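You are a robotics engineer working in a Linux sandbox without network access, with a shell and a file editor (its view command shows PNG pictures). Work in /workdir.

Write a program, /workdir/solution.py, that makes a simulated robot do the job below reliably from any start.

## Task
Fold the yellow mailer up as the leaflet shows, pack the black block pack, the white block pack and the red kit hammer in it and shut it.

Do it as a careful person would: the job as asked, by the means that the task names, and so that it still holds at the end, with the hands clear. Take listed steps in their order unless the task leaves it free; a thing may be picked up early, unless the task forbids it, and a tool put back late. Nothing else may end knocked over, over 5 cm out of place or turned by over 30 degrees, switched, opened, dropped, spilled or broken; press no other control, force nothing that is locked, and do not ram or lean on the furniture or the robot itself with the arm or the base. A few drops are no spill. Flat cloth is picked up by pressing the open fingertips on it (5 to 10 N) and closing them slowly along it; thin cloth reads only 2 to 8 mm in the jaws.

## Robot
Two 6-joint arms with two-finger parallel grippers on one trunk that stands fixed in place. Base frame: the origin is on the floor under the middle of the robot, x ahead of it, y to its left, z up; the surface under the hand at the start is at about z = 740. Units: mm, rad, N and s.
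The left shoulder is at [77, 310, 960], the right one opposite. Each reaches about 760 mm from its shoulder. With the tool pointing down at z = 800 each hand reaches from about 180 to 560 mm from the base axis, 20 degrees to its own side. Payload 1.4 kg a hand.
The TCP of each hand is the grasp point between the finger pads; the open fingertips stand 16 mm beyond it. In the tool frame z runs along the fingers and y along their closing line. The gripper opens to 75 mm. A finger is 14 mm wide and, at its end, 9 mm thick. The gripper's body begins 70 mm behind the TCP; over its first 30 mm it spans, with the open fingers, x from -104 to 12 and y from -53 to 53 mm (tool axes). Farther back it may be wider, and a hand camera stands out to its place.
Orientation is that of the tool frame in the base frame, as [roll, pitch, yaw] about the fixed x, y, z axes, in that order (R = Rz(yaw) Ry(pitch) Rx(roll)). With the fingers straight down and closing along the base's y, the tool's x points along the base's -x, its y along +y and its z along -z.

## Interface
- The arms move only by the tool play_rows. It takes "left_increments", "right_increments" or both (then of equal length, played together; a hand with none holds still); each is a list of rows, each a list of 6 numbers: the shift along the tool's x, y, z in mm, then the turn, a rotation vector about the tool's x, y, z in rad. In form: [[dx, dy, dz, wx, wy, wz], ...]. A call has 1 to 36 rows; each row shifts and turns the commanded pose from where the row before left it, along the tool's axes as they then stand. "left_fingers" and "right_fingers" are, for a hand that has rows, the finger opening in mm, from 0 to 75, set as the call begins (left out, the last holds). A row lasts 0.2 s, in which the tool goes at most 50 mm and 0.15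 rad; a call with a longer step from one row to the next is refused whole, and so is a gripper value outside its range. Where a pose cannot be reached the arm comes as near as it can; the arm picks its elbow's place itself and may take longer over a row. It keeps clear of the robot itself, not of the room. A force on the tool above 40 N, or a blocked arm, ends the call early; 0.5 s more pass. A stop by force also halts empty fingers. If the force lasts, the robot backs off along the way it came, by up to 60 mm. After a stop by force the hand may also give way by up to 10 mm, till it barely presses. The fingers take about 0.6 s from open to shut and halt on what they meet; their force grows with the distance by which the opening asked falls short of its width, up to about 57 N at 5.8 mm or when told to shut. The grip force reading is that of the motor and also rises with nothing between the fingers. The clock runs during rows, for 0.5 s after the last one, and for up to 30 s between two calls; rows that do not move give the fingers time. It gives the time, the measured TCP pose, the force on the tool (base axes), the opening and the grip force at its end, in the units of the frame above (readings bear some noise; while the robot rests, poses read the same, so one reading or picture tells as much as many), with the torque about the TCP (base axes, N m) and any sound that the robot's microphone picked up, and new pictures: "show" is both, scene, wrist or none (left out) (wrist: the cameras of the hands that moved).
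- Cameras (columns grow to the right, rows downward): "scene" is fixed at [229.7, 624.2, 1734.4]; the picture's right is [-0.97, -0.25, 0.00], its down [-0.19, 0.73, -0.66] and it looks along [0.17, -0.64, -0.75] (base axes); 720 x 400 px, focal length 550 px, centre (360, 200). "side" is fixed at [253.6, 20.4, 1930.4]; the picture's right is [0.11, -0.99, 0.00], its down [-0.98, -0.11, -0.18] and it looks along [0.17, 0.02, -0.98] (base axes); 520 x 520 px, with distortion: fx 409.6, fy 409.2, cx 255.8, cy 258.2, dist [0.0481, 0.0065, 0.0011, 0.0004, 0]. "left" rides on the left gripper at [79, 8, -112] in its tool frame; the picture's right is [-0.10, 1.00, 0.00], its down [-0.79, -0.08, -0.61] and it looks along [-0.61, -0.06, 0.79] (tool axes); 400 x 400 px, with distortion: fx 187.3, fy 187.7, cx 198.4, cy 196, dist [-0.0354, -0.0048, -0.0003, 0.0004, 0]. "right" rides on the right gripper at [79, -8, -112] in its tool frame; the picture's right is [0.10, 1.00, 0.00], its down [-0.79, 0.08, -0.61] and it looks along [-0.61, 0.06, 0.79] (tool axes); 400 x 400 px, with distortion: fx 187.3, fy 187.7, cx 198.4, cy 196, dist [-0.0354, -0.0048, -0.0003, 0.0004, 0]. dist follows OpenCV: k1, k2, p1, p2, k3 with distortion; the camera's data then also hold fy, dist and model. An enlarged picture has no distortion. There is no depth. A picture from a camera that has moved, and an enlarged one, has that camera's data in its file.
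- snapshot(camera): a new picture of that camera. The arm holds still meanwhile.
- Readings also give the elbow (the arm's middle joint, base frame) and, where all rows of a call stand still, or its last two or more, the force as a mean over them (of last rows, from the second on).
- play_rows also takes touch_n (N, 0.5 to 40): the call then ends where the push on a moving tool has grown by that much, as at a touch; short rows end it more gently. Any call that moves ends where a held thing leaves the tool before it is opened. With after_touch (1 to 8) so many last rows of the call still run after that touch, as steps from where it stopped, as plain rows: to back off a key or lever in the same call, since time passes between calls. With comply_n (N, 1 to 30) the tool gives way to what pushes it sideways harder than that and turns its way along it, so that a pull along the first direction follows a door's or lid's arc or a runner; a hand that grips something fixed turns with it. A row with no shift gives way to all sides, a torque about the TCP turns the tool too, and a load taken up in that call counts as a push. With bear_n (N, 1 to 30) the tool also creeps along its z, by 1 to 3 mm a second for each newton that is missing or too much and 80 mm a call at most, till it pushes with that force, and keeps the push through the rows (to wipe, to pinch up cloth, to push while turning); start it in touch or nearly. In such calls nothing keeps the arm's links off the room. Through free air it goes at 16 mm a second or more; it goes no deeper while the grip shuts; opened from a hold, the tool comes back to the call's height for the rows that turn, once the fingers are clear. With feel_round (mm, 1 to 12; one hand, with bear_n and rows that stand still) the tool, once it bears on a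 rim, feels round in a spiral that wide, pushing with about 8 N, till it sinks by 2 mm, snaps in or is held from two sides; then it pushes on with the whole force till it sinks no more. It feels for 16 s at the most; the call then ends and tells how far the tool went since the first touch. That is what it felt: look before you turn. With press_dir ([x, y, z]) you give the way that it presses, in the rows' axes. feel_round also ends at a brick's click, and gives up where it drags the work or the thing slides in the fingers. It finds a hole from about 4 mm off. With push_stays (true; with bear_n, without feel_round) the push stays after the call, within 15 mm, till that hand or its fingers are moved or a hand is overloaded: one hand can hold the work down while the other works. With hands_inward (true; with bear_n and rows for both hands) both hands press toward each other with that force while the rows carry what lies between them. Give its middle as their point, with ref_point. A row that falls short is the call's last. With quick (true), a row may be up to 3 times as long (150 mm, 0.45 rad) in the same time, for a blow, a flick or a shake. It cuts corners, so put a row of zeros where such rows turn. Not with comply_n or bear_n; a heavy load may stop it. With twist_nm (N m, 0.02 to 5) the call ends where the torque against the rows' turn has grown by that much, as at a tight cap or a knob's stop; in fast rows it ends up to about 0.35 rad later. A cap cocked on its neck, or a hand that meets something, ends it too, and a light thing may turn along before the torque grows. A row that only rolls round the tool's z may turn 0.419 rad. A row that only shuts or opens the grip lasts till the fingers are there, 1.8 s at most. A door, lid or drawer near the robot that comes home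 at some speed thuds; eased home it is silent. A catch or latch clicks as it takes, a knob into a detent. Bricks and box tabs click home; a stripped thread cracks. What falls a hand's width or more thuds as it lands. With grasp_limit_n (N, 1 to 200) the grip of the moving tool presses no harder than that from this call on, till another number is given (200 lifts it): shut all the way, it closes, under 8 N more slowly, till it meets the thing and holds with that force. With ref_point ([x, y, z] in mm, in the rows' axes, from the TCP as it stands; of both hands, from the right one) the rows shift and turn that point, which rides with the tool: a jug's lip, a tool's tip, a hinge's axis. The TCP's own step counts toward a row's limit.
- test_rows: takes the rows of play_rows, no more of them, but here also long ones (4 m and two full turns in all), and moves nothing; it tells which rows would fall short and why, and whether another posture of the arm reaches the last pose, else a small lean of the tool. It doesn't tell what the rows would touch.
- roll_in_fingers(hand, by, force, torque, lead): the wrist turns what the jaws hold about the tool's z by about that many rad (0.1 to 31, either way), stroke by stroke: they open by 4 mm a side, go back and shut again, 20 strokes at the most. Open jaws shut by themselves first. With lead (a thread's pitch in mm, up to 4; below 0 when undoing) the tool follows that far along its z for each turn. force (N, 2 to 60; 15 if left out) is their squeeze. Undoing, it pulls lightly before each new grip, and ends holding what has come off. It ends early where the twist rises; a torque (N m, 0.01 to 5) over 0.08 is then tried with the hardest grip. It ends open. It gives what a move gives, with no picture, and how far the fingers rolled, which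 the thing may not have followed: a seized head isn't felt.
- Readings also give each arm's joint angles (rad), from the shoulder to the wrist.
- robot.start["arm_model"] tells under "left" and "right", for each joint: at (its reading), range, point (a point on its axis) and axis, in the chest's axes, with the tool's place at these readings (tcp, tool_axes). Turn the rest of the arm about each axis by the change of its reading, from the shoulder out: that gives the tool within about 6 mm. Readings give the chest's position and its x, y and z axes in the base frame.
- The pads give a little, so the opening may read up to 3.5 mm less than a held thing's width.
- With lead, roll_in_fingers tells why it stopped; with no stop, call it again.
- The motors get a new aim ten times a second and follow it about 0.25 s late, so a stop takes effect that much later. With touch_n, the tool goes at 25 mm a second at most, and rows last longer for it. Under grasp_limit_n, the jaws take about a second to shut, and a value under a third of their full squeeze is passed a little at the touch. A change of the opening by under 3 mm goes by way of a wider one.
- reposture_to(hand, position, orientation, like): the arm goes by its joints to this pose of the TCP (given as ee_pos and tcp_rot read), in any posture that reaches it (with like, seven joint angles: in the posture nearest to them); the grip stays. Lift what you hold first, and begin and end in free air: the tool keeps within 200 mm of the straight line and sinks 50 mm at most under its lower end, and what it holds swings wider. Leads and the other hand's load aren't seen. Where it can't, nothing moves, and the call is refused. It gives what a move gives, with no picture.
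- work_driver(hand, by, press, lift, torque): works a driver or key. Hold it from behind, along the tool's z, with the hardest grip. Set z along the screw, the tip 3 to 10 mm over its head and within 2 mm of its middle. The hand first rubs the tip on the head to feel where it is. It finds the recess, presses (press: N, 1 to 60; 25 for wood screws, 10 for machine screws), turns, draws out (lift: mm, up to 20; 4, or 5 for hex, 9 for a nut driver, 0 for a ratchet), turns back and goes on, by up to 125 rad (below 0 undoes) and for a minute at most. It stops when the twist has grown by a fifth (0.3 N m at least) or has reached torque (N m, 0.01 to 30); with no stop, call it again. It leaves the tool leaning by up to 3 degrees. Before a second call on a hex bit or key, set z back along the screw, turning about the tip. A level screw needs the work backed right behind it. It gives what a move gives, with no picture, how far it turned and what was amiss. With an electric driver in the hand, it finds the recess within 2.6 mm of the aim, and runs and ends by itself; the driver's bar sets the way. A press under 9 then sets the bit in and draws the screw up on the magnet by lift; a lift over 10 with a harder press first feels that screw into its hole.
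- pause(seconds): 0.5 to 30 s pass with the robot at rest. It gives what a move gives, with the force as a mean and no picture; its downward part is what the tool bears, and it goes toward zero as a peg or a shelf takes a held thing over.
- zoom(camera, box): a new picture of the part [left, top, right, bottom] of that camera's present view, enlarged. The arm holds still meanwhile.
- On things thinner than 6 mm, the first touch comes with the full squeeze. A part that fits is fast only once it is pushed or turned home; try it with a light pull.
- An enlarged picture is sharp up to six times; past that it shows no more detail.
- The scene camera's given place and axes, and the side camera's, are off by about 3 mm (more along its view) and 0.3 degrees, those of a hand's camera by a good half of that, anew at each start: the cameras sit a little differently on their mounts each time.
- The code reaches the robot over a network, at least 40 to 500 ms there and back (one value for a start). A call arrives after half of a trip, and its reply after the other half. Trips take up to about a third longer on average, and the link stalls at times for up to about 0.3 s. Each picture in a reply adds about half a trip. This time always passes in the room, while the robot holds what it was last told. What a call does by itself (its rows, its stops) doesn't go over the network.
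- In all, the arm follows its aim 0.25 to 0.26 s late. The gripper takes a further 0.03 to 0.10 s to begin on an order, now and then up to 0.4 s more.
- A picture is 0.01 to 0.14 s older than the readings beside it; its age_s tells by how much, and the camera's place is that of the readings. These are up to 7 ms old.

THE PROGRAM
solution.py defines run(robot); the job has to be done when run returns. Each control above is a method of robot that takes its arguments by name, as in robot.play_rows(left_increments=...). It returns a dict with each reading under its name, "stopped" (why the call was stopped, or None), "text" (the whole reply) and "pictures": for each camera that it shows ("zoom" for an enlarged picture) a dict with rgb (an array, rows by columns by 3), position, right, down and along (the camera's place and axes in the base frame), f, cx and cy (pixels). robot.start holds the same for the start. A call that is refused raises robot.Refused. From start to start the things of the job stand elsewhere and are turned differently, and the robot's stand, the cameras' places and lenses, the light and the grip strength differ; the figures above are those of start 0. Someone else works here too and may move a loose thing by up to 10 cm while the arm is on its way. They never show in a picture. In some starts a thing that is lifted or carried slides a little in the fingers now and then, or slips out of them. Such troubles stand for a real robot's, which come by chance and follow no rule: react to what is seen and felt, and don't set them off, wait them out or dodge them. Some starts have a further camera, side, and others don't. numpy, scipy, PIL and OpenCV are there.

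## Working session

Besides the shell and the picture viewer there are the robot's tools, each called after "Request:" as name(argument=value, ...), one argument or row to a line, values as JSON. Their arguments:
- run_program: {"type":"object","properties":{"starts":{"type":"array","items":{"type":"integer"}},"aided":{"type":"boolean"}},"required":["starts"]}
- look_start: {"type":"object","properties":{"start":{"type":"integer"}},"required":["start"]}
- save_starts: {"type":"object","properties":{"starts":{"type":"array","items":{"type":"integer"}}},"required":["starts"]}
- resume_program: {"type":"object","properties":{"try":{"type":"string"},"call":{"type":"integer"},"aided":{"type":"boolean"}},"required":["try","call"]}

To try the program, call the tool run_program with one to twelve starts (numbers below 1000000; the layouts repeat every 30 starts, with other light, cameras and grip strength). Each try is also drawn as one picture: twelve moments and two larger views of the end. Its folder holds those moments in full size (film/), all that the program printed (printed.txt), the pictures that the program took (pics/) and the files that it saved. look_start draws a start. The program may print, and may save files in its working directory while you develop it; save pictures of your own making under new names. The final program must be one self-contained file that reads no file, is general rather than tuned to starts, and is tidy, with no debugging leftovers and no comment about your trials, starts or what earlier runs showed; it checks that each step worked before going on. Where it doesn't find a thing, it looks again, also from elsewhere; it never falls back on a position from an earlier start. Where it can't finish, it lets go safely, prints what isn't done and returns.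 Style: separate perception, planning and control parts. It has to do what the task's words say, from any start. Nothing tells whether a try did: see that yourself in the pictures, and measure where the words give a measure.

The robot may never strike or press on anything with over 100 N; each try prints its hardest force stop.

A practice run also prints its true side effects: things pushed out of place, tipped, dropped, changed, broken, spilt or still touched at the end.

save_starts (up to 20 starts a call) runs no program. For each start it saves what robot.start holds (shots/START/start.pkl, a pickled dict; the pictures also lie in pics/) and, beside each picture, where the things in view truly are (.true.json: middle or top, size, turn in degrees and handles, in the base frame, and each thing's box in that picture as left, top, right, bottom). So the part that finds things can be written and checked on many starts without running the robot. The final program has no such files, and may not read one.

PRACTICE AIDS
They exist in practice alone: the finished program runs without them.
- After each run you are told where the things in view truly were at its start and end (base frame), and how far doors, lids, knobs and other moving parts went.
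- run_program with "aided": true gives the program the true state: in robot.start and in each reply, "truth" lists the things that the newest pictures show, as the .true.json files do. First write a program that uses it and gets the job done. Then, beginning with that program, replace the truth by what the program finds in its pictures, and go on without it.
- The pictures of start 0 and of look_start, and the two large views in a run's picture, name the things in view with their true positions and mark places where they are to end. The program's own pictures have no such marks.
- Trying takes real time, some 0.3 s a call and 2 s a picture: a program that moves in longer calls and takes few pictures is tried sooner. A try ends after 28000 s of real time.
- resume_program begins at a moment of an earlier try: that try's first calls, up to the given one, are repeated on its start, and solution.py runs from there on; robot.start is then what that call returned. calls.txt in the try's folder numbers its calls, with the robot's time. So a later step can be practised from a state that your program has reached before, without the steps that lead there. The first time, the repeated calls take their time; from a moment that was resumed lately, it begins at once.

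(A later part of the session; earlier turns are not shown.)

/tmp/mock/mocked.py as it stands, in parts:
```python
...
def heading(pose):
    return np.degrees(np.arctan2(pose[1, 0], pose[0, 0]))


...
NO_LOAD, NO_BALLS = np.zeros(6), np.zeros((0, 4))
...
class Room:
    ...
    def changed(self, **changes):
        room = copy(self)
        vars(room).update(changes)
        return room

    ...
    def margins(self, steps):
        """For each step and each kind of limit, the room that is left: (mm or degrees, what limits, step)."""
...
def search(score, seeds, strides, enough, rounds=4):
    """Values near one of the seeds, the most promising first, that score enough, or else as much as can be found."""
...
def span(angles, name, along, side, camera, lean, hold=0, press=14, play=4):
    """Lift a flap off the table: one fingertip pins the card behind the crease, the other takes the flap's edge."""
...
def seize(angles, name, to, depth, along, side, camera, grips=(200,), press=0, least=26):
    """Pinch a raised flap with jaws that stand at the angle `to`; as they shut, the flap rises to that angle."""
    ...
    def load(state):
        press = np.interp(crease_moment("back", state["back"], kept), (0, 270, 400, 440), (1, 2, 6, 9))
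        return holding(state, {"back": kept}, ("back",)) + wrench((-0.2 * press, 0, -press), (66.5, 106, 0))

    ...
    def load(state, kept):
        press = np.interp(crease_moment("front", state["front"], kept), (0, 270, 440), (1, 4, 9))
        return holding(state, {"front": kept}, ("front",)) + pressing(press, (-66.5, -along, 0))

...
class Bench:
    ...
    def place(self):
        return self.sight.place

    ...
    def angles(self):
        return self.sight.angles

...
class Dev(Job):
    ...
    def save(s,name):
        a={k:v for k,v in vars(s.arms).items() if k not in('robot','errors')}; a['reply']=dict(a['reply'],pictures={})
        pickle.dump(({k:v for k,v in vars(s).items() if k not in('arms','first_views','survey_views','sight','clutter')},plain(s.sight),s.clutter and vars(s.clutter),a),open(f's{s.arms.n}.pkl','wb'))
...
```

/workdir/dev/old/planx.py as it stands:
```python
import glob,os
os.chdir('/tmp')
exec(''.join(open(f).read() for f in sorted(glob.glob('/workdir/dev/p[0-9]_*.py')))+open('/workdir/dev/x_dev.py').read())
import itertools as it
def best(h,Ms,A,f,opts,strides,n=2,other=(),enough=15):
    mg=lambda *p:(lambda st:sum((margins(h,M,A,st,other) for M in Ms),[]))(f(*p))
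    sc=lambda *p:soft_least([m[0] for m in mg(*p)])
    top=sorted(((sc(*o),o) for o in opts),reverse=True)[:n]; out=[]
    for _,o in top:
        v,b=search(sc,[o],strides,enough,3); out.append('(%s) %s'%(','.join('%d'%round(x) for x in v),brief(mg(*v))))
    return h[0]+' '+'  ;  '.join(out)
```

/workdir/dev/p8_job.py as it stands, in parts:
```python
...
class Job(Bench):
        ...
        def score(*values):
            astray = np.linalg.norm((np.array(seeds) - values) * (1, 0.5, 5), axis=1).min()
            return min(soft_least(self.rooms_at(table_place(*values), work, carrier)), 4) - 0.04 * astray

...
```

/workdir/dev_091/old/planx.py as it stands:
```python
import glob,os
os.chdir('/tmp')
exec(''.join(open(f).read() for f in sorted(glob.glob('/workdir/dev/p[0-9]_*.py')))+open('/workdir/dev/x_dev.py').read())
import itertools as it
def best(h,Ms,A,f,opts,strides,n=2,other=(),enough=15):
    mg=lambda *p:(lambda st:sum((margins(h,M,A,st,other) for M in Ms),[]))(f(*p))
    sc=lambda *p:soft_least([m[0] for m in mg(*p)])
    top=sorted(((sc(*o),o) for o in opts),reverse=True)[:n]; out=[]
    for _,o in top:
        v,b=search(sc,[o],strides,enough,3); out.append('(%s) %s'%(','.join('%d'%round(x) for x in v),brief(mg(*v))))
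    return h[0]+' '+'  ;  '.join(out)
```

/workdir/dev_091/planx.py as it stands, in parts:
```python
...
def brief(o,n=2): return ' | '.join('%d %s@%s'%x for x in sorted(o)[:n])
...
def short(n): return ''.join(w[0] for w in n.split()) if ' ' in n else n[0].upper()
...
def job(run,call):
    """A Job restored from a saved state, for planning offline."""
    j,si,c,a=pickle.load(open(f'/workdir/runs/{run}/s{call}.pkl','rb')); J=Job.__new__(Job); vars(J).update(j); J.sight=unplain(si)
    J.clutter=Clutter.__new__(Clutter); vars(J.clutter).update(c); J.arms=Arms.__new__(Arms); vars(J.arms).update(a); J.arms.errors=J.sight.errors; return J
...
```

```bash
cd /workdir/dev; grep -E 'black block|white block|hammer' -h ../shots/5/pics/*side*.true.json >/dev/null; python3 - <<'E'
import json,glob
f=sorted(glob.glob('/workdir/shots/5/pics/*.true.json'))
for g in f:
    d=json.load(open(g)); d=d if isinstance(d,list) else d.get('things',d)
    for t in d:
        if any(k in t['name'] for k in ('pack','hammer')): print(g[-22:],t['name'],t.get('centre'),t.get('yaw'),t.get('size'))
    break
E
ls ../runs/094_start65/pics | tail -12; sed -n '/^== 8 /,/TROUBLE/p' ../runs/094_start65/log.txt | grep -E 'items|over|find' | head; grep items ../runs/094_start65/log.txt; sed -n 1,150p p3_things.py
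```

```text
ics/000_left.true.json black block pack [628.0, 91.0, 756.0] 88.0 [88.0, 54.0, 17.0]
ics/000_left.true.json white block pack [543.0, 87.0, 756.0] 91.0 [88.0, 54.0, 17.0]
ics/000_left.true.json red kit hammer [415.0, 81.0, 756.0] -177.0 [120.0, 58.0, 16.0]
519_zoom.json
519_zoom.png
524_left.json
524_left.png
526_left.json
526_left.png
528_left.json
528_left.png
529_zoom.json
529_zoom.png
531_zoom.json
531_zoom.png
  find black (628,96,88.0) z748 fit 0.85 true (628,91,756,88)
  plan l [ 42. 180.] 9 reach@over | 11 clutter@down 0.1s
    382 over l [220 317  69] err [3 4 3] 1deg w 39.8 
  find black (594,92,89.0) z748 fit 0.85 true (597,92,756,89)
    393 over l [139 289  78] err [4 6 1] 1deg w 75.2 
  find black (596,96,89.0) z748 fit 0.72 true (597,92,756,89)
  items [('(620,92,88.0)', [[628.0, 91.0]]), ('(536,89,91.0)', [[543.0, 87.0]]), ('(414,80,-176.0)', [[415.0, 81.0]])]


# ---------------------------------------------------------------- perception: the things on the table

def closed(image, diameter):
    return cv2.morphologyEx(image.astype(np.float32), cv2.MORPH_CLOSE, disc(diameter))


def opened(image, diameter):
    return cv2.morphologyEx(image.astype(np.float32), cv2.MORPH_OPEN, disc(diameter))


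def distance_to(cells):
    return np.clip(cv2.distanceTransform(np.uint8(~cells), cv2.DIST_L2, 5) - 0.5, 0, 999)


def level_grid(low, high, height, cell):
    """Points of a level plane; rows run along x and columns along y."""
    x, y = np.meshgrid(np.arange(low[0], high[0], cell), np.arange(low[1], high[1], cell), indexing="ij")
    return np.dstack([x, y, np.full(x.shape, height)])


def from_above(view, grid, nearby=0.55):
    """A view's colours on a level grid, and where it looks down on that grid steeply enough; `nearby` is the slope needed close by."""
    pixels, ray = view.pixels(grid), grid - view.camera[:3, 3]
    distance = np.linalg.norm(ray, axis=2)
    steep = -ray[..., 2] > np.interp(distance, (300, 400), (nearby, 0.55)) * distance
    return sample(view.rgb, pixels) + 1, (sample(view.clear, pixels) > 0.99) & steep


def looks_red(rgb, cell):
    return (rgb[..., 0] > 1.9 * rgb[..., 1]) & (rgb[..., 2] > 0.55 * rgb[..., 1])


def looks_black(rgb, cell):
    """Dark and grey, with yellow print on it."""
    bright = np.percentile(rgb[..., 1][rgb[..., 1] > 2], 85) if rgb[..., 1].max() > 2 else 255
    dark = (rgb.max(2) < 0.52 * bright) & (rgb[..., 2] > 0.36 * rgb[..., 0])
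    yellow = rgb[..., 2] < 0.62 * np.minimum(rgb[..., 0], rgb[..., 1])
    return closed((dark | yellow) * closed(dark, 30 / cell), 6 / cell)


def looks_white(rgb, cell):
    ground = closed(rgb, 12 / cell)
    return (ground[..., 2] > 0.74 * ground[..., 0]) & (ground[..., 2] > 80) & ~looks_red(rgb, cell)


class Item:
    """A thing to pack. Its x axis runs along it; `shape` is made of rectangles (x from, x to, half the width).

    `sure` is the fit from which it counts as found, and `slot` is its place in the box."""

    def __init__(self, looks, sure, shape, face_height, grip_at, slot):
        self.looks, self.sure, self.shape, self.face_height, self.grip_at, self.slot = looks, sure, shape, face_height, grip_at, slot
        self.width = 2 * shape[0][2]
        self.outline = np.array([(x, y, 0) for low, high, half in shape for y in (-half, half)
                                 for x in np.linspace(low, high, int((high - low) / 15) + 2)])

    def beyond(self, yaw, cell):
        """How far (mm) the points of a small grid lie outside the thing's outline."""
        points = level_grid((-80, -80), (80.1, 80.1), 0, cell) @ rot_z(yaw)
        return np.min([np.maximum(abs(points[..., 0] - (low + high) / 2) - (high - low) / 2, abs(points[..., 1]) - half)
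                       for low, high, half in self.shape], 0)

    def evidence(self, rgb, cell):
        return 2.0 * self.looks(rgb, cell)[..., None] - 1

    def pattern(self, yaw, cell):
        """Weights that favour the thing's face and shun a rim around it."""
        beyond = self.beyond(yaw, cell) - 1
        inside = np.clip(0.5 - beyond / cell, 0, 1)
        rim = (1 - inside) * (beyond < 11)
        return (inside / inside.sum() - rim / rim.sum()) / 2

    def find(self, view, ground, middle, reach):
        """Its pose, if it lies at the height `ground` within reach of a point, and how well it fits, up to 1."""
        yaws, low, high = np.arange(0, 180 * len(self.shape), 5), np.subtract(middle, reach), np.add(middle, reach)
        for cell in (2.5, 1):
            rgb, seen = from_above(view, level_grid(low - 80, high + 80, ground + self.face_height, cell), 0.35)
            evidence = np.float32(self.evidence(rgb, cell) * seen[..., None])
            found = []
            for yaw in yaws:
                scores = cv2.matchTemplate(evidence, np.float32(self.pattern(yaw, cell)), cv2.TM_CCORR)
                found.append((scores.max(), yaw, np.unravel_index(scores.argmax(), scores.shape)))
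            score, yaw, index = max(found)
            middle = low + cell * np.array(index)
            low, high, yaws = middle - 5, middle + 5, yaw + np.arange(-5, 5.1, 1)
        return frame(rot_z(yaw), (*middle, ground)), score


class PaleItem(Item):
    """A thing that may have the colour of what it lies on, and is known by the shade all round its face."""

    def evidence(self, rgb, cell):
        slope = np.dstack(np.gradient(cv2.GaussianBlur(np.log(rgb[..., 2] + 20), (0, 0), 1 / cell))) / cell
        return np.dstack([super().evidence(rgb, cell), slope / np.sqrt((slope ** 2).sum(2, keepdims=True) + 0.01 ** 2)])

    def pattern(self, yaw, cell):
        inside = np.clip(0.5 - self.beyond(yaw, cell) / 3, 0, 1)
        slope = np.dstack(np.gradient(inside))
        return np.dstack([0.2 * inside / inside.sum(), 0.8 * slope / np.linalg.norm(slope, axis=2).sum()])


BOARD = TABLE + 8
ITEMS = {
    "black block pack": Item(looks_black, 0.6, [(-44, 44, 27)], 10, 0, frame(origin=(3, -36, CARD))),
    "white block pack": PaleItem(looks_white, 0.84, [(-44, 44, 27)], 17, 0, frame(origin=(3, 36, CARD))),
    "red kit hammer": Item(looks_red, 0.42, [(-60, 44, 5), (44, 60, 29)], 8, 16, frame(rot_y(-15) @ rot_z(-90), (5, 0, CARD + 22))),
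}


class Clutter:
    """What else stands on the table: all that has not the table's colour. Cloth is high, wide things are higher, and the leaflet leans back."""

    CORNER, CELL = np.array([150, -850]), 5

    def __init__(self, views, place):
        grid = level_grid(self.CORNER, (900, 550), TABLE, self.CELL)
        local = apply(inverse(place), grid) * (1, 1, 0)
        off_card = np.min([panel.distance(apply(inverse(panel.flat), local)) for panel in PANELS.values()], 0)
        bare, cloth, shown = np.zeros((3, *off_card.shape))
        for view in views:
            rgb, seen = from_above(view, grid)
            tint = np.log(rgb[..., :2] / rgb[..., 2:])
            around = seen & (grid[..., 0] > place[0, 3] - 100) & (off_card > 15) & (off_card < 45)
            if around.sum() > 150:
                alike = np.linalg.norm(tint - np.median(tint[around], 0), axis=2) < 0.22
                lit = rgb[..., 1] > 0.55 * np.median(rgb[around][:, 1])
                bare += seen * opened(alike & lit | (off_card < 9) | ~seen, 7)
                cloth += seen * (sample(view.card, view.pixels(grid)) - 0.5)
                shown += seen
        taken = (bare <= 0.25 * shown) & (off_card > 9)
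        ahead = (off_card > 9) & (abs(grid[..., 1] - place[1, 3]) < 350)
        self.edge = grid[(ahead & ~taken).sum(1) > 0.6 * ahead.sum(1), 0, 0].min(initial=300)
        taken = opened(taken & (grid[..., 0] > self.edge + 15), 3) > 0
        behind = taken & (grid[..., 0] > place[0, 3] + 250) & (abs(grid[..., 1] - place[1, 3] + 70) < 150)
        self.back = grid[behind.sum(1) * self.CELL > 150, 0, 0].min(initial=900)
        beside = (grid[..., 1] > place[1, 3] + 400) & (shown > 0)
        self.layers = [(height, self.CELL * (distance_to(cells) - distance_to(~cells)))
                       for height, cells in ((27, taken), (65, opened(taken & (cloth > 0), 7) > 0), (220, opened(taken & beside, 33) > 0))]

    def gap(self, balls):
        """The least room (mm) between these spheres and the clutter."""
        balls = balls.reshape(-1, 4)
        cells = np.clip((balls[:, :2] - self.CORNER) / self.CELL, 0, np.array(self.layers[0][1].shape) - 1)
        gaps = [0.9 * (self.back + 0.4 * (balls[:, 2] - TABLE) - balls[:, 0])]
        for height, distances in self.layers:
            beside, above = sample(distances, cells[None, :, ::-1])[0], balls[:, 2] - TABLE - height
            gaps.append(np.where((beside > 0) & (above > 0), np.hypot(beside, above), np.maximum(beside, above + 2 * np.minimum(above, 0))))
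        return (np.min(gaps, 0) - balls[:, 3]).min()
```

```bash
cd /workdir/dev; python3 - <<'E'
import json,glob,math
for k in range(20):
    T={}
    for g in sorted(glob.glob(f'/workdir/shots/{k}/pics/*.true.json')):
        d=json.load(open(g)); d=d if isinstance(d,list) else d.get('things',d)
        for t in d:
            if any(n in t['name'] for n in ('pack','hammer','board','mat','tray')): T[t['name']]=t
    print(k,' '.join('%s(%d,%d,%d)%s'%(n[:3],*t['centre'][:2],t['yaw'],'*' if math.hypot(t['centre'][0]-60,t['centre'][1]-300)>572 else '') for n,t in sorted(T.items(),key=lambda x:x[1]['centre'][0]) if 'centre' in t))
E
python3 -c "
from PIL import Image
im=Image.open('/workdir/runs/094_start65/pics/526_left.png'); im2=Image.open('/workdir/runs/094_start65/pics/529_zoom.png').resize((640,356)); o=Image.new('RGB',(1040,400)); o.paste(im,(0,0)); o.paste(im2,(400,0)); o.save('/workdir/pics/m.png')"
```

```text
0 bla(414,159,-121) whi(490,122,-118) red(605,65,-26)*
1 red(403,144,-147) whi(511,214,121) bla(582,260,118)
2 bla(368,215,-108) whi(450,195,-105) red(575,166,-13)
3 bla(358,154,-68) whi(433,193,-64) red(547,252,27)
4 red(436,147,-162) whi(558,186,106) bla(639,212,103)*
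5 red(415,81,-177) whi(543,87,91) bla(628,91,88)*
6 bla(572,366,179) whi(577,281,-178) ord(580,241,-176) red(586,153,-86)
7 bla(417,65,-78) whi(498,90,-74) red(620,128,17)*
8 bla(452,41,-14) whi(465,124,-11) red(485,251,81)
9 bla(292,278,-103) whi(376,266,-100) ord(415,260,-98) red(502,247,-8)
10 bla(379,136,-94) whi(463,138,-90) red(591,141,1)
11 bla(385,68,-93) whi(470,71,-89) red(598,76,2)*
12 bla(491,372,-167) whi(518,292,-163) red(558,170,-72)
13 red(317,256,178) ord(405,254,88) whi(445,253,87) bla(530,251,83)
14 red(370,160,-170) whi(496,182,98) bla(580,197,95)
15 bla(372,189,-102) whi(456,179,-99) red(583,163,-7)
16 red(482,174,-107) ord(508,258,163) whi(520,296,161) bla(544,378,158)
17 red(537,112,-103) whi(565,237,166) bla(583,320,162)
18 bla(300,228,-104) whi(384,215,-101) red(510,194,-9)
19 red(476,158,-105) whi(509,282,163) bla(531,364,160)
```

View /workdir/pics/m.png

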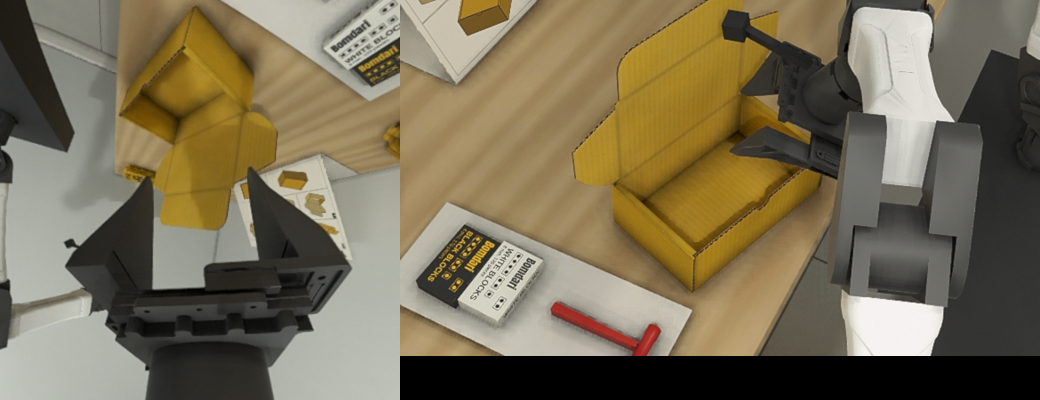

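```bash
cd /workdir/runs; for d in 094_*; do echo "# $d"; sed -n '/^== 2 /,/^== 3 /p' $d/log.txt | sed -E 's/ +/ /g; s/\[ /[/g' | grep -A7 -m1 -E 'plan r .*front@(squeeze|close|down|swing)|plan r \[[0-9]+\. +[12][0-9]\.\]' | grep -v ' over ' | cut -c1-110 | head -6; done
```

```text
# 094_start60
# 094_start61
 plan r [28. 15.] 3 reach@over | 4 the robot@over 1.5s
 118 down r [-123 -28 12] err [-5 0 1] 1deg w 36.8 
 119 close r [-126 -24 9] err [-7 3 -3] 1deg w 21.5 F=13 M(-5,1,-0.4)
 120 squeeze r [-115 -26 35] err [-7 2 -1] 1deg w 8.7 F=37 M(-1,1,0.6)
 121 squeeze r [-98 -24 46] err [-12 4 -6] 2deg w 7.1 F=43 B=2 M(11,3,0.6)
 122 swing r [-91 -26 52] err [2 2 3] 1deg w 2.2 F=57 B=0 M(8,2,0.6)
# 094_start63
 plan r [41. 15.] 3 reach@over | 3 reach@close 1.7s
 120 down r [-119 -42 10] err [-1 0 -1] 0deg w 36.5 
 121 close r [-122 -41 8] err [-3 1 -3] 1deg w 26.5 F=16
 122 squeeze r [-114 -40 31] err [-6 1 -5] 1deg w 12.2 F=38
 123 squeeze r [-89 -45 52] err [-2 -4 0] 1deg w 2.3 F=65 M(0,-5,-0.3)
 124 swing r [-97 -44 48] err [-3 -3 -1] 2deg w 2.3 F=60 M(-3,-1,0.7)
# 094_start64
 plan r [36. 15.] 4 reach@over | 5 front@squeeze 1.1s
 106 down r [-121 -36 12] err [-2 0 1] 0deg w 37.4 
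 107 close r [-125 -35 9] err [-6 2 -2] 1deg w 24.2 F=14 M(-4,0,0.5)
 108 squeeze r [-114 -35 32] err [-5 1 -4] 1deg w 11.3 F=36 M(-1,1,0.5)
 109 squeeze r [-86 -40 54] err [1 -3 2] 1deg w 2.2 F=65 M(5,-4,0.5)
 110 swing r [-94 -38 51] err [-1 -2 3] 1deg w 2.1 F=59 M(1,-2,0.5)
# 094_start65
 plan r [39. 21.] 0 reach@over | 2 reach@close 1.8s
 155 down r [-121 -38 12] err [-2 1 1] 1deg w 37.1 
 156 close r [-123 -37 11] err [-5 2 0] 1deg w 24.8 F=16
 157 squeeze r [-109 -40 38] err [0 -1 2] 0deg w 9.4 F=42 B=33
 158 squeeze r [-86 -42 55] err [1 -3 4] 1deg w 2.3 F=64 M(5,-3,0.5)
 159 swing r [-95 -40 51] err [-1 -2 2] 1deg w 2.2 F=60 M(3,-0,0.5)
# 094_start66
 plan r [51. 15.] 3 reach@over | 4 reach@close 1.4s
 115 down r [-122 -49 14] err [-3 2 3] 0deg w 37.6 
 116 close r [-126 -45 11] err [-8 5 -1] 2deg w 22.1 F=15 M(-5,2,0.2)
 117 squeeze r [-116 -48 34] err [-7 3 -1] 2deg w 10.1 F=37 M(-1,1,0.2)
 118 squeeze r [-87 -51 55] err [0 0 3] 0deg w 2.5 F=65 M(4,-2,1.2)
 119 swing r [-95 -51 52] err [-1 0 4] 1deg w 2.4 F=59
# 094_start67
 plan r [28. 15.] 4 reach@over | 5 reach@close 1.0s
 106 down r [-118 -28 11] err [0 0 0] 0deg w 37.5 
 107 close r [-123 -27 9] err [-5 1 -2] 1deg w 26.2 F=15 M(-4,0,0.1)
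 108 squeeze r [-115 -27 31] err [-6 1 -5] 1deg w 12.2 F=38 M(-1,-1,1.1)
 109 squeeze r [-87 -31 52] err [-1 -3 0] 1deg w 2.5 F=66 M(3,-4,1.1)
 110 swing r [-95 -32 48] err [-2 -4 0] 1deg w 2.3 F=60
# 094_start68
# 094_start71
 plan r [25. 15.] 2 reach@over | 3 reach@close 1.4s
 106 down r [-121 -25 11] err [-2 0 -1] 0deg w 37.8 
 107 close r [-123 -25 9] err [-5 0 -3] 1deg w 24.9 F=15 M(-2,-1,0.4)
 108 squeeze r [-114 -26 32] err [-6 -1 -3] 1deg w 11.2 F=38
 109 squeeze r [-86 -30 53] err [1 -5 1] 1deg w 2.2 F=65 M(6,-5,0.4)
 110 swing r [-93 -30 49] err [1 -5 1] 2deg w 2.1 F=59
# 094_start74
 plan r [32. 15.] 5 reach@over | 6 front@squeeze 0.9s
 154 down r [-121 -31 10] err [-3 2 -1] 1deg w 37.2 
 155 close r [-125 -28 8] err [-7 4 -3] 1deg w 23.3 F=13 M(-5,-1,-1.3)
 156 squeeze r [-123 -26 27] err [-14 7 -8] 3deg w 7.4 F=25 M(3,2,-0.3)
 TEXT 157 stopped in row 6 (right hand): the held thing left the tool; the commanded pose is now the measured 
 157 squeeze r [-113 -24 34] err [0 0 0] 0deg w 0.0 F=21 M(16,3,-0.3)
# 094_start77
 plan r [56. 15.] 4 reach@over | 6 front@squeeze 1.4s
 106 down r [-120 -55 11] err [-1 0 0] 0deg w 37.3 
 107 close r [-123 -54 9] err [-5 2 -2] 1deg w 26.1 F=16 M(-4,0,-0.5)
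 108 squeeze r [-113 -55 33] err [-5 1 -2] 1deg w 10.7 F=41 M(-1,-0,0.5)
 109 squeeze r [-87 -58 51] err [0 -2 0] 0deg w 2.2 F=66 M(2,-3,0.5)
 110 swing r [-96 -57 48] err [-2 -2 -1] 1deg w 2.2 F=60 M(-0,-1,0.5)
# 094_start79
 plan r [64. 12.] 6 front@squeeze | 6 reach@over 1.3s
 185 down r [-121 -65 12] err [-3 -1 -1] 1deg w 36.0 
 186 close r [-124 -62 9] err [-6 2 -4] 1deg w 24.3 F=15 M(-3,1,-0.2)
 187 squeeze r [-115 -63 32] err [-7 1 -4] 1deg w 10.7 F=39
 188 squeeze r [-85 -65 53] err [2 -2 1] 1deg w 2.2 F=64 M(5,-2,0.8)
 189 swing r [-93 -66 49] err [0 -2 0] 1deg w 2.1 F=59
```

```bash
cd /workdir/dev; cat p1_card.py | sed -n 1,94p; grep -n "class Step" -B3 -A22 p4_room.py
```

```text
# ---------------------------------------------------------------- the mailer's shape
# Mailer frame: origin on the table under the floor's middle, x toward the lid, y to the left.

TABLE = 740.0
CARD = 2.8
SIDES = {"left": 1, "right": -1}


def table_place(x, y, yaw):
    return frame(rot_z(yaw), (x, y, TABLE))


def on_table(pose):
    return table_place(*pose[:2, 3], heading(pose))


class Panel:
    """A flat piece of the blank. Its own frame sits on its crease: x points away from the crease, z is up."""

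    def __init__(self, parent, crease, outward, outline):
        self.parent = parent
        along = np.array([*outward, 0.0])
        self.flat = frame(np.array([along, np.cross(UP, along), UP]).T, (*crease, CARD / 2))
        corners = apply(inverse(self.flat), [(*p, CARD / 2) for p in outline])
        edges = np.roll(corners, -1, 0) - corners
        self.corners = corners if np.cross(corners, edges)[:, 2].sum() > 0 else corners[::-1]
        edges = np.roll(self.corners, -1, 0) - self.corners
        self.normals = np.cross(edges, UP) / np.linalg.norm(edges, axis=1)[:, None]
        self.offsets = (self.normals * self.corners).sum(1)
        self.length = self.corners[:, 0].max()
        self.stiffness = 0.0274 * np.ptp(self.corners[abs(self.corners[:, 0]) < 1, 1]) if parent else 0

    def distance(self, points):
        """Distance from the card's surface of points given in the panel's frame."""
        outside = np.maximum((points @ self.normals.T - self.offsets).max(-1), 0)
        return np.hypot(outside, np.maximum(abs(points[..., 2]) - CARD / 2, 0))


def _panels():
    def both(half):
        return half + [(u, -v) for u, v in half[::-1]]

    panels = {
        "floor": Panel(None, (0, 0), (1, 0), both([(-66.5, 108), (66.5, 108)])),
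        "front": Panel("floor", (-66.5, 0), (-1, 0), both([(-66.5, 106), (-137.7, 106)])),
        "back": Panel("floor", (66.5, 0), (1, 0), both([(66.5, 105.5), (137.5, 105.5)])),
        "lid": Panel("back", (137.5, 0), (1, 0), both([(137.5, 98), (267.3, 98)])),
        "tuck": Panel("lid", (267.3, 0), (1, 0),
                      both([(267.3, 92.7), (310, 92.7), (319, 91), (326, 86), (330.7, 79), (332.5, 70)])),
    }
    ear = [(135.5, 106), (133, 143), (119.5, 167.5), (74, 167.5), (69.7, 163.5), (69.7, 106)]
    wing = [(142, 98), (142, 104), (144.5, 113), (152.5, 128), (171, 145), (194.5, 159), (239, 159), (260, 98)]
    for side, s in SIDES.items():
        def add(name, parent, crease, outline):
            panels[f"{side} {name}"] = Panel(parent, (crease[0], s * crease[1]), (0, s), [(u, s * v) for u, v in outline])

        add("front ear", "front", (-66.5, 106), [(-u, v) for u, v in ear])
        add("back ear", "back", (66.5, 106), ear)
        add("wing", "lid", (137.5, 98), wing)
        add("outer", "floor", (0, 108), [(-68.2, 108), (-68.2, 180.2), (68.2, 180.2), (68.2, 108)])
        add("top", f"{side} outer", (0, 180.2), [(-64, 180.2), (-64, 186), (64, 186), (64, 180.2)])
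        add("inner", f"{side} top", (0, 186), [(-64, 186), (-61, 255.3), (61, 255.3), (64, 186)])
    return panels


PANELS = _panels()


@lru_cache(4000)
def _crease_frames(angles):
    frames = {}
    for (name, panel), angle in zip(PANELS.items(), angles):
        base = frames[panel.parent] @ inverse(PANELS[panel.parent].flat) if panel.parent else np.eye(4)
        c, s = cos(angle), sin(angle)
        frames[name] = base @ panel.flat @ frame([[c, 0, -s], [0, 1, 0], [s, 0, c]])
    return frames


def crease_frames(angles):
    """Every panel's frame in the mailer frame, for crease angles in degrees (flat where none is given)."""
    return _crease_frames(tuple(angles.get(name, 0) for name in PANELS))


def set_angle(most, held=False):
    """The angle that a crease keeps after it was folded this far; it keeps more if it was held there for a while."""
    return max(0.0, (0.654 if held else 0.557) * most - 7)


def crease_moment(name, angle, kept=0.0):
    """The moment (N mm) that holds a crease at this angle, if it has kept the angle `kept` so far."""
    elastic = max(12.6, 7 + 0.443 * abs(angle))
    return PANELS[name].stiffness * np.clip(angle - kept, -elastic, elastic)
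17-        self.pose, self.load, self.angles = pose, load, angles
18-
19-
20:class Step:
21-    """One stretch of a hand's work, in the mailer's frame.
22-
23-    `fingers` is the opening asked for and `width` the one expected; `touch` names what the fingers may meet.
24-    After the step the opening has to lie within `holds`, and the hand within `slack` of its aim; then it waits for `hold` seconds."""
25-
26-    def __init__(self, name, ways, fingers=None, width=None, grip=None, pace=10, touch=(), rows=1, hold=0, holds=None, slack=45):
27-        self.name, self.ways, self.fingers, self.grip = name, ways, fingers, grip
28-        self.width = fingers if width is None else width
29-        self.pace, self.touch, self.rows, self.hold, self.holds, self.slack = pace, touch, rows, hold, holds, slack
30-
31-
32-def card_gap(balls, states, touch=()):
33-    """The least room (mm) between spheres in the mailer's frame and the card or the table, and what sets it.
34-
35-    `balls` has one set of spheres for each of the card's `states`."""
36-    frames = [crease_frames(angles) for angles in states]
37-    gaps = {"table": balls[..., 2]}
38-    for name, panel in PANELS.items():
39-        poses = np.array([f[name] for f in frames])
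40-        gaps[name] = panel.distance((balls[..., :3] - poses[:, None, :3, 3]) @ poses[:, :3, :3])
41-    allowance = 11 * (np.arange(balls.shape[1]) < FINGER_COUNT)
42-    return min(((d - balls[..., 3] + allowance * (name in touch)).min(), name) for name, d in gaps.items())
```

```bash
cd /workdir/dev; cat planx.py | cut -c1-200 | head -24; grep -h "^== 2" ../runs/094_*/log.txt | cut -c1-60; grep -n "def margins" -A24 p4_room.py
```

```text
import glob,os,pickle,time,sys,json
os.chdir('/tmp')
exec(''.join(open(f).read() for f in sorted(glob.glob('/workdir/dev/p[0-9]_*.py'))))
np.set_printoptions(precision=1,suppress=True,linewidth=200)
def MM(x,y,yaw): return frame(rot_z(yaw),(x,y,740))
def brief(o,n=2): return ' | '.join('%d %s@%s'%x for x in sorted(o)[:n])
def draw(S,v,k=1):
    im=cv2.resize((v.picture['rgb']*(.6+.4*v.clear[...,None])).astype(np.uint8),None,fx=k,fy=k,interpolation=cv2.INTER_CUBIC)
    c=Contours(panel_poses(S.place,S.angles),v.camera[:3,3]); c.project(v); o,p=c.find(v,3)
    for uv,f,s,oo,pp,g in zip(c.pixels,c.free,c.shown,o,p,c.gain):
        if s: cv2.circle(im,[int(x) for x in (uv+.5)*k],1,((0,160,0) if f else (0,0,255)) if pp>(.1 if f else .06) and abs(oo)<2*np.hypot(.5/g,.7) else (255,0,0),-1)
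    return im
def sheet(ims,cols,name='/workdir/pics/m.png'):
    ims=ims+[0*ims[0]]*(-len(ims)%cols); cv2.imwrite(name,np.vstack([np.hstack(ims[i:i+cols]) for i in range(0,len(ims),cols)])[...,::-1])
def load_survey(run):
    raw,T,G=pickle.load(open(f'/workdir/runs/{run}/survey.pkl','rb')); return [View(*r) for r in raw],T,G
def short(n): return ''.join(w[0] for w in n.split()) if ' ' in n else n[0].upper()
def unplain(d):
    S=Sight(); vars(S).update(d); S.angles=dict(S.angles); S.errors={h:ArmErrors(h,v) for h,v in d['ev'].items()}; return S
def load_look(f,i=0):
    got,M,A=pickle.load(open(f,'rb')); pre,raw,worked,_=got[i]
    return unplain(pre),[View(*r) for r in raw],worked,M,A
def looks(*runs): return [f for r in runs for f in sorted(glob.glob(f'/workdir/runs/{r}/look*.pkl'),key=lambda f:(f.split('/')[-2],int(f.split('look')[-1][:-4])))]
class Rb: pass
== 2 folding up the front wall call 90 t230 cpu44
== 2 folding up the front wall call 104 t261 cpu63
== 2 folding up the front wall call 90 t190 cpu35
== 2 folding up the front wall call 139 t387 cpu122
== 2 folding up the front wall call 99 t260 cpu42
== 2 folding up the front wall call 90 t198 cpu34
== 2 folding up the front wall call 106 t252 cpu64
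== 2 folding up the front wall call 90 t205 cpu41
== 2 folding up the front wall call 99 t241 cpu45
== 2 folding up the front wall call 90 t211 cpu39
== 2 folding up the front wall call 115 t294 cpu70
85:    def margins(self, steps):
86-        """For each step and each kind of limit, the room that is left: (mm or degrees, what limits, step)."""
87-        found, angles = [], self.angles
88-        for step in steps:
89-            states = []
90-            for way in step.ways:
91-                angles = way.angles or angles
92-                states.append(angles)
93-            poses = self.place @ np.array([way.pose for way in step.ways])
94-            loads = np.array([move_wrench(self.place, way.load) for way in step.ways])
95-            joints = solve_joints(self.hand, poses)[0]
96-            gaps = [(self.reach(poses, loads).min(), "reach"),
97-                    (2.5 * (MOST_BEND - abs(joint_bends(self.hand, joints, loads)).max()), "the arm's softness"),
98-                    *self.gaps(arm_balls(self.hand, joints, step.width), states, step.touch)]
99-            found += [(room, what, step.name) for room, what in gaps]
100-        return found
101-
102-    def score(self, steps):
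103-        return soft_least([room for room, *_ in self.margins(steps)])
104-
105-    def clearance(self, joints, opening, cargo=NO_BALLS):
106-        """The least room (mm) around the arm in any of these postures, with `cargo` riding on the hand."""
107-        balls = np.concatenate([arm_balls(self.hand, joints, opening), moved_balls(forward(self.hand, joints), cargo)], 1)
108-        return min(self.gaps(balls, [self.angles]))[0]
109-
```

```bash
cd /workdir/dev; tail -9 planx.py | cut -c1-260; cat > /tmp/t1.py <<'E'
import sys; sys.path.insert(0,'/workdir/dev')
from planx import *
for run,call in (('094_start61',90),('094_start63',104),('094_start65',139),('094_start68',106),('094_start74',99),('094_start79',115)):
    J=job(run,call); print(run,J.place[:2,3],round(heading(J.place)),{short(k):round(v) for k,v in J.angles.items() if abs(v)>4})
    room=J.room('right').changed(arm=NO_BALLS)
    for lean in (42,50,56,62):
        mk=lambda along,side: span(dict(J.angles,front=0),'front',along,side,-1,lean,5)
        v,b=search(lambda *v:room.score(mk(*v)),[(45,-15)],(5,6),8); print('  span',lean,np.round(v),brief(room.margins(mk(*v))))
    for F,to,depth in ((18,68,17),(18,62,17),(25,68,21),(25,62,21),(28,64,23)):
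        A=dict(J.angles,front=F)
        mk=lambda along,side: seize(A,'front',to,depth,along,side,1,(24,200),press=3)
        v,b=search(lambda *v:room.score(mk(*v)),[(45,15)],(5,6),8); print('  seize',F,to,depth,np.round(v),brief(room.margins(mk(*v))))
E
OMP_NUM_THREADS=1 python3 /tmp/t1.py
```

```text
def job(run,call):
    """A Job restored from a saved state, for planning offline."""
    j,si,c,a=pickle.load(open(f'/workdir/runs/{run}/s{call}.pkl','rb')); J=Job.__new__(Job); vars(J).update(j); J.sight=unplain(si)
    J.clutter=Clutter.__new__(Clutter); vars(J.clutter).update(c); J.arms=Arms.__new__(Arms); vars(J.arms).update(a); J.arms.errors=J.sight.errors; return J
def profile(room,step,every=1):
    for w in step.ways[::every]:
        j=solve_joints(room.hand,(room.place@w.pose)[None])[0]; b=arm_balls(room.hand,j,step.width); bl=moved_balls(inverse(room.place),b)[0]; fr=crease_frames(w.angles or room.angles)
        g=sorted(((p.distance(apply(inverse(fr[n]),bl[:,:3]))-bl[:,3]).min(),short(n),(p.distance(apply(inverse(fr[n]),bl[:,:3]))-bl[:,3]).argmin()) for n,p in PANELS.items() if n not in step.touch)[:2]
        yield w,' '.join('%s %.0f #%d'%(n,d,i) for d,n,i in g)+' table %.0f clut %.0f reach %.0f'%((bl[:,2]-bl[:,3]).min(),room.clutter.gap(b),room.reach(room.place@w.pose))
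094_start61 [ 403.8 -235.7] 32 {'lbe': 48}
  span 42 [45.  9.] 7 the arm's softness@span | 7 floor@close
  span 50 [25.  9.] -1 reach@open | 1 the arm's softness@span
  span 56 [25.  9.] -11 reach@open | -7 reach@span
  span 62 [25.  9.] -21 reach@open | -17 reach@span
  seize 18 68 17 [28. 15.] 3 reach@over | 4 the robot@over
  seize 18 62 17 [38. 15.] -1 reach@over | 1 reach@down
  seize 25 68 21 [27. 15.] 4 reach@over | 5 front@squeeze
  seize 25 62 21 [38. 15.] 0 reach@over | 2 reach@down
  seize 28 64 23 [34. 15.] 1 reach@over | 3 reach@down
094_start63 [ 400.8 -260. ] 27 {'B': 33, 'lbe': 39}
  span 42 [65.  9.] 7 floor@close | 7 table@press
  span 50 [25.  9.] 1 the arm's softness@span | 1 reach@open
  span 56 [25.  9.] -7 reach@open | -5 reach@span
  span 62 [25.  9.] -17 reach@open | -15 reach@span
  seize 18 68 17 [41. 15.] 3 reach@over | 3 reach@close
  seize 18 62 17 [51. 15.] -1 reach@over | 0 reach@close
  seize 25 68 21 [40. 15.] 4 reach@over | 4 reach@close
  seize 25 62 21 [51. 15.] 0 reach@over | 0 reach@close
  seize 28 64 23 [48. 15.] 1 reach@over | 2 reach@close
094_start65 [ 395.4 -251.9] 32 {'B': 35, 'lbe': 36}
  span 42 [60.  9.] 7 floor@close | 7 table@press
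  span 50 [25.  9.] 0 reach@open | 1 the arm's softness@span
  span 56 [25.  9.] -9 reach@open | -3 reach@span
  span 62 [25.  9.] -19 reach@open | -13 reach@span
  seize 18 68 17 [39. 21.] 0 reach@over | 1 the robot@over
  seize 18 62 17 [45. 20.] -4 reach@over | -1 reach@close
  seize 25 68 21 [38. 21.] 0 reach@over | 2 the robot@over
  seize 25 62 21 [42. 19.] -3 reach@over | -1 the robot@over
  seize 28 64 23 [44. 21.] -1 reach@over | 1 reach@close
094_start68 [ 401.7 -205.2] 24 {'B': 33, 'lbe': 40}
  span 42 [55.  9.] 6 the arm's softness@span | 7 floor@close
  span 50 [25.  9.] -3 reach@open | -1 reach@span
  span 56 [25.  9.] -12 reach@open | -10 reach@span
  span 62 [25.  9.] -22 reach@open | -20 reach@span
  seize 18 68 17 [45. 22.] 6 front@squeeze | 6 front@squeeze
  seize 18 62 17 [65. 21.] 0 reach@over | 1 reach@close
  seize 25 68 21 [40. 22.] 6 front@squeeze | 6 front@squeeze
  seize 25 62 21 [50. 21.] 2 reach@over | 3 reach@close
  seize 28 64 23 [42. 21.] 5 reach@over | 6 reach@close
094_start74 [ 409.7 -263.2] 27 {'lbe': 48}
  span 42 [60.  9.] 7 floor@close | 7 table@press
  span 50 [25.  9.] 0 reach@open | 1 the arm's softness@span
  span 56 [25.  9.] -9 reach@open | -7 reach@span
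  span 62 [25.  9.] -20 reach@open | -18 reach@span
  seize 18 68 17 [32. 15.] 4 reach@over | 5 reach@close
  seize 18 62 17 [42. 15.] 0 reach@over | 2 reach@close
  seize 25 68 21 [30. 15.] 5 reach@over | 5 front@squeeze
  seize 25 62 21 [41. 15.] 0 reach@over | 3 reach@close
  seize 28 64 23 [38. 15.] 2 reach@over | 4 reach@close
094_start79 [ 395.7 -225.5] 26 {'B': 33, 'lbe': 38}
  span 42 [65.  9.] 7 the arm's softness@span | 7 floor@close
  span 50 [25.  9.] 0 reach@open | 0 the arm's softness@span
  span 56 [25.  9.] -9 reach@open | -7 reach@span
  span 62 [25.  9.] -18 reach@open | -16 reach@span
  seize 18 68 17 [64. 12.] 5 reach@over | 6 reach@close
  seize 18 62 17 [65.  9.] 1 reach@over | 2 reach@close
  seize 25 68 21 [62. 12.] 6 front@squeeze | 6 front@squeeze
  seize 25 62 21 [64.  9.] 2 reach@over | 3 reach@close
  seize 28 64 23 [64. 10.] 4 reach@over | 4 reach@close
```

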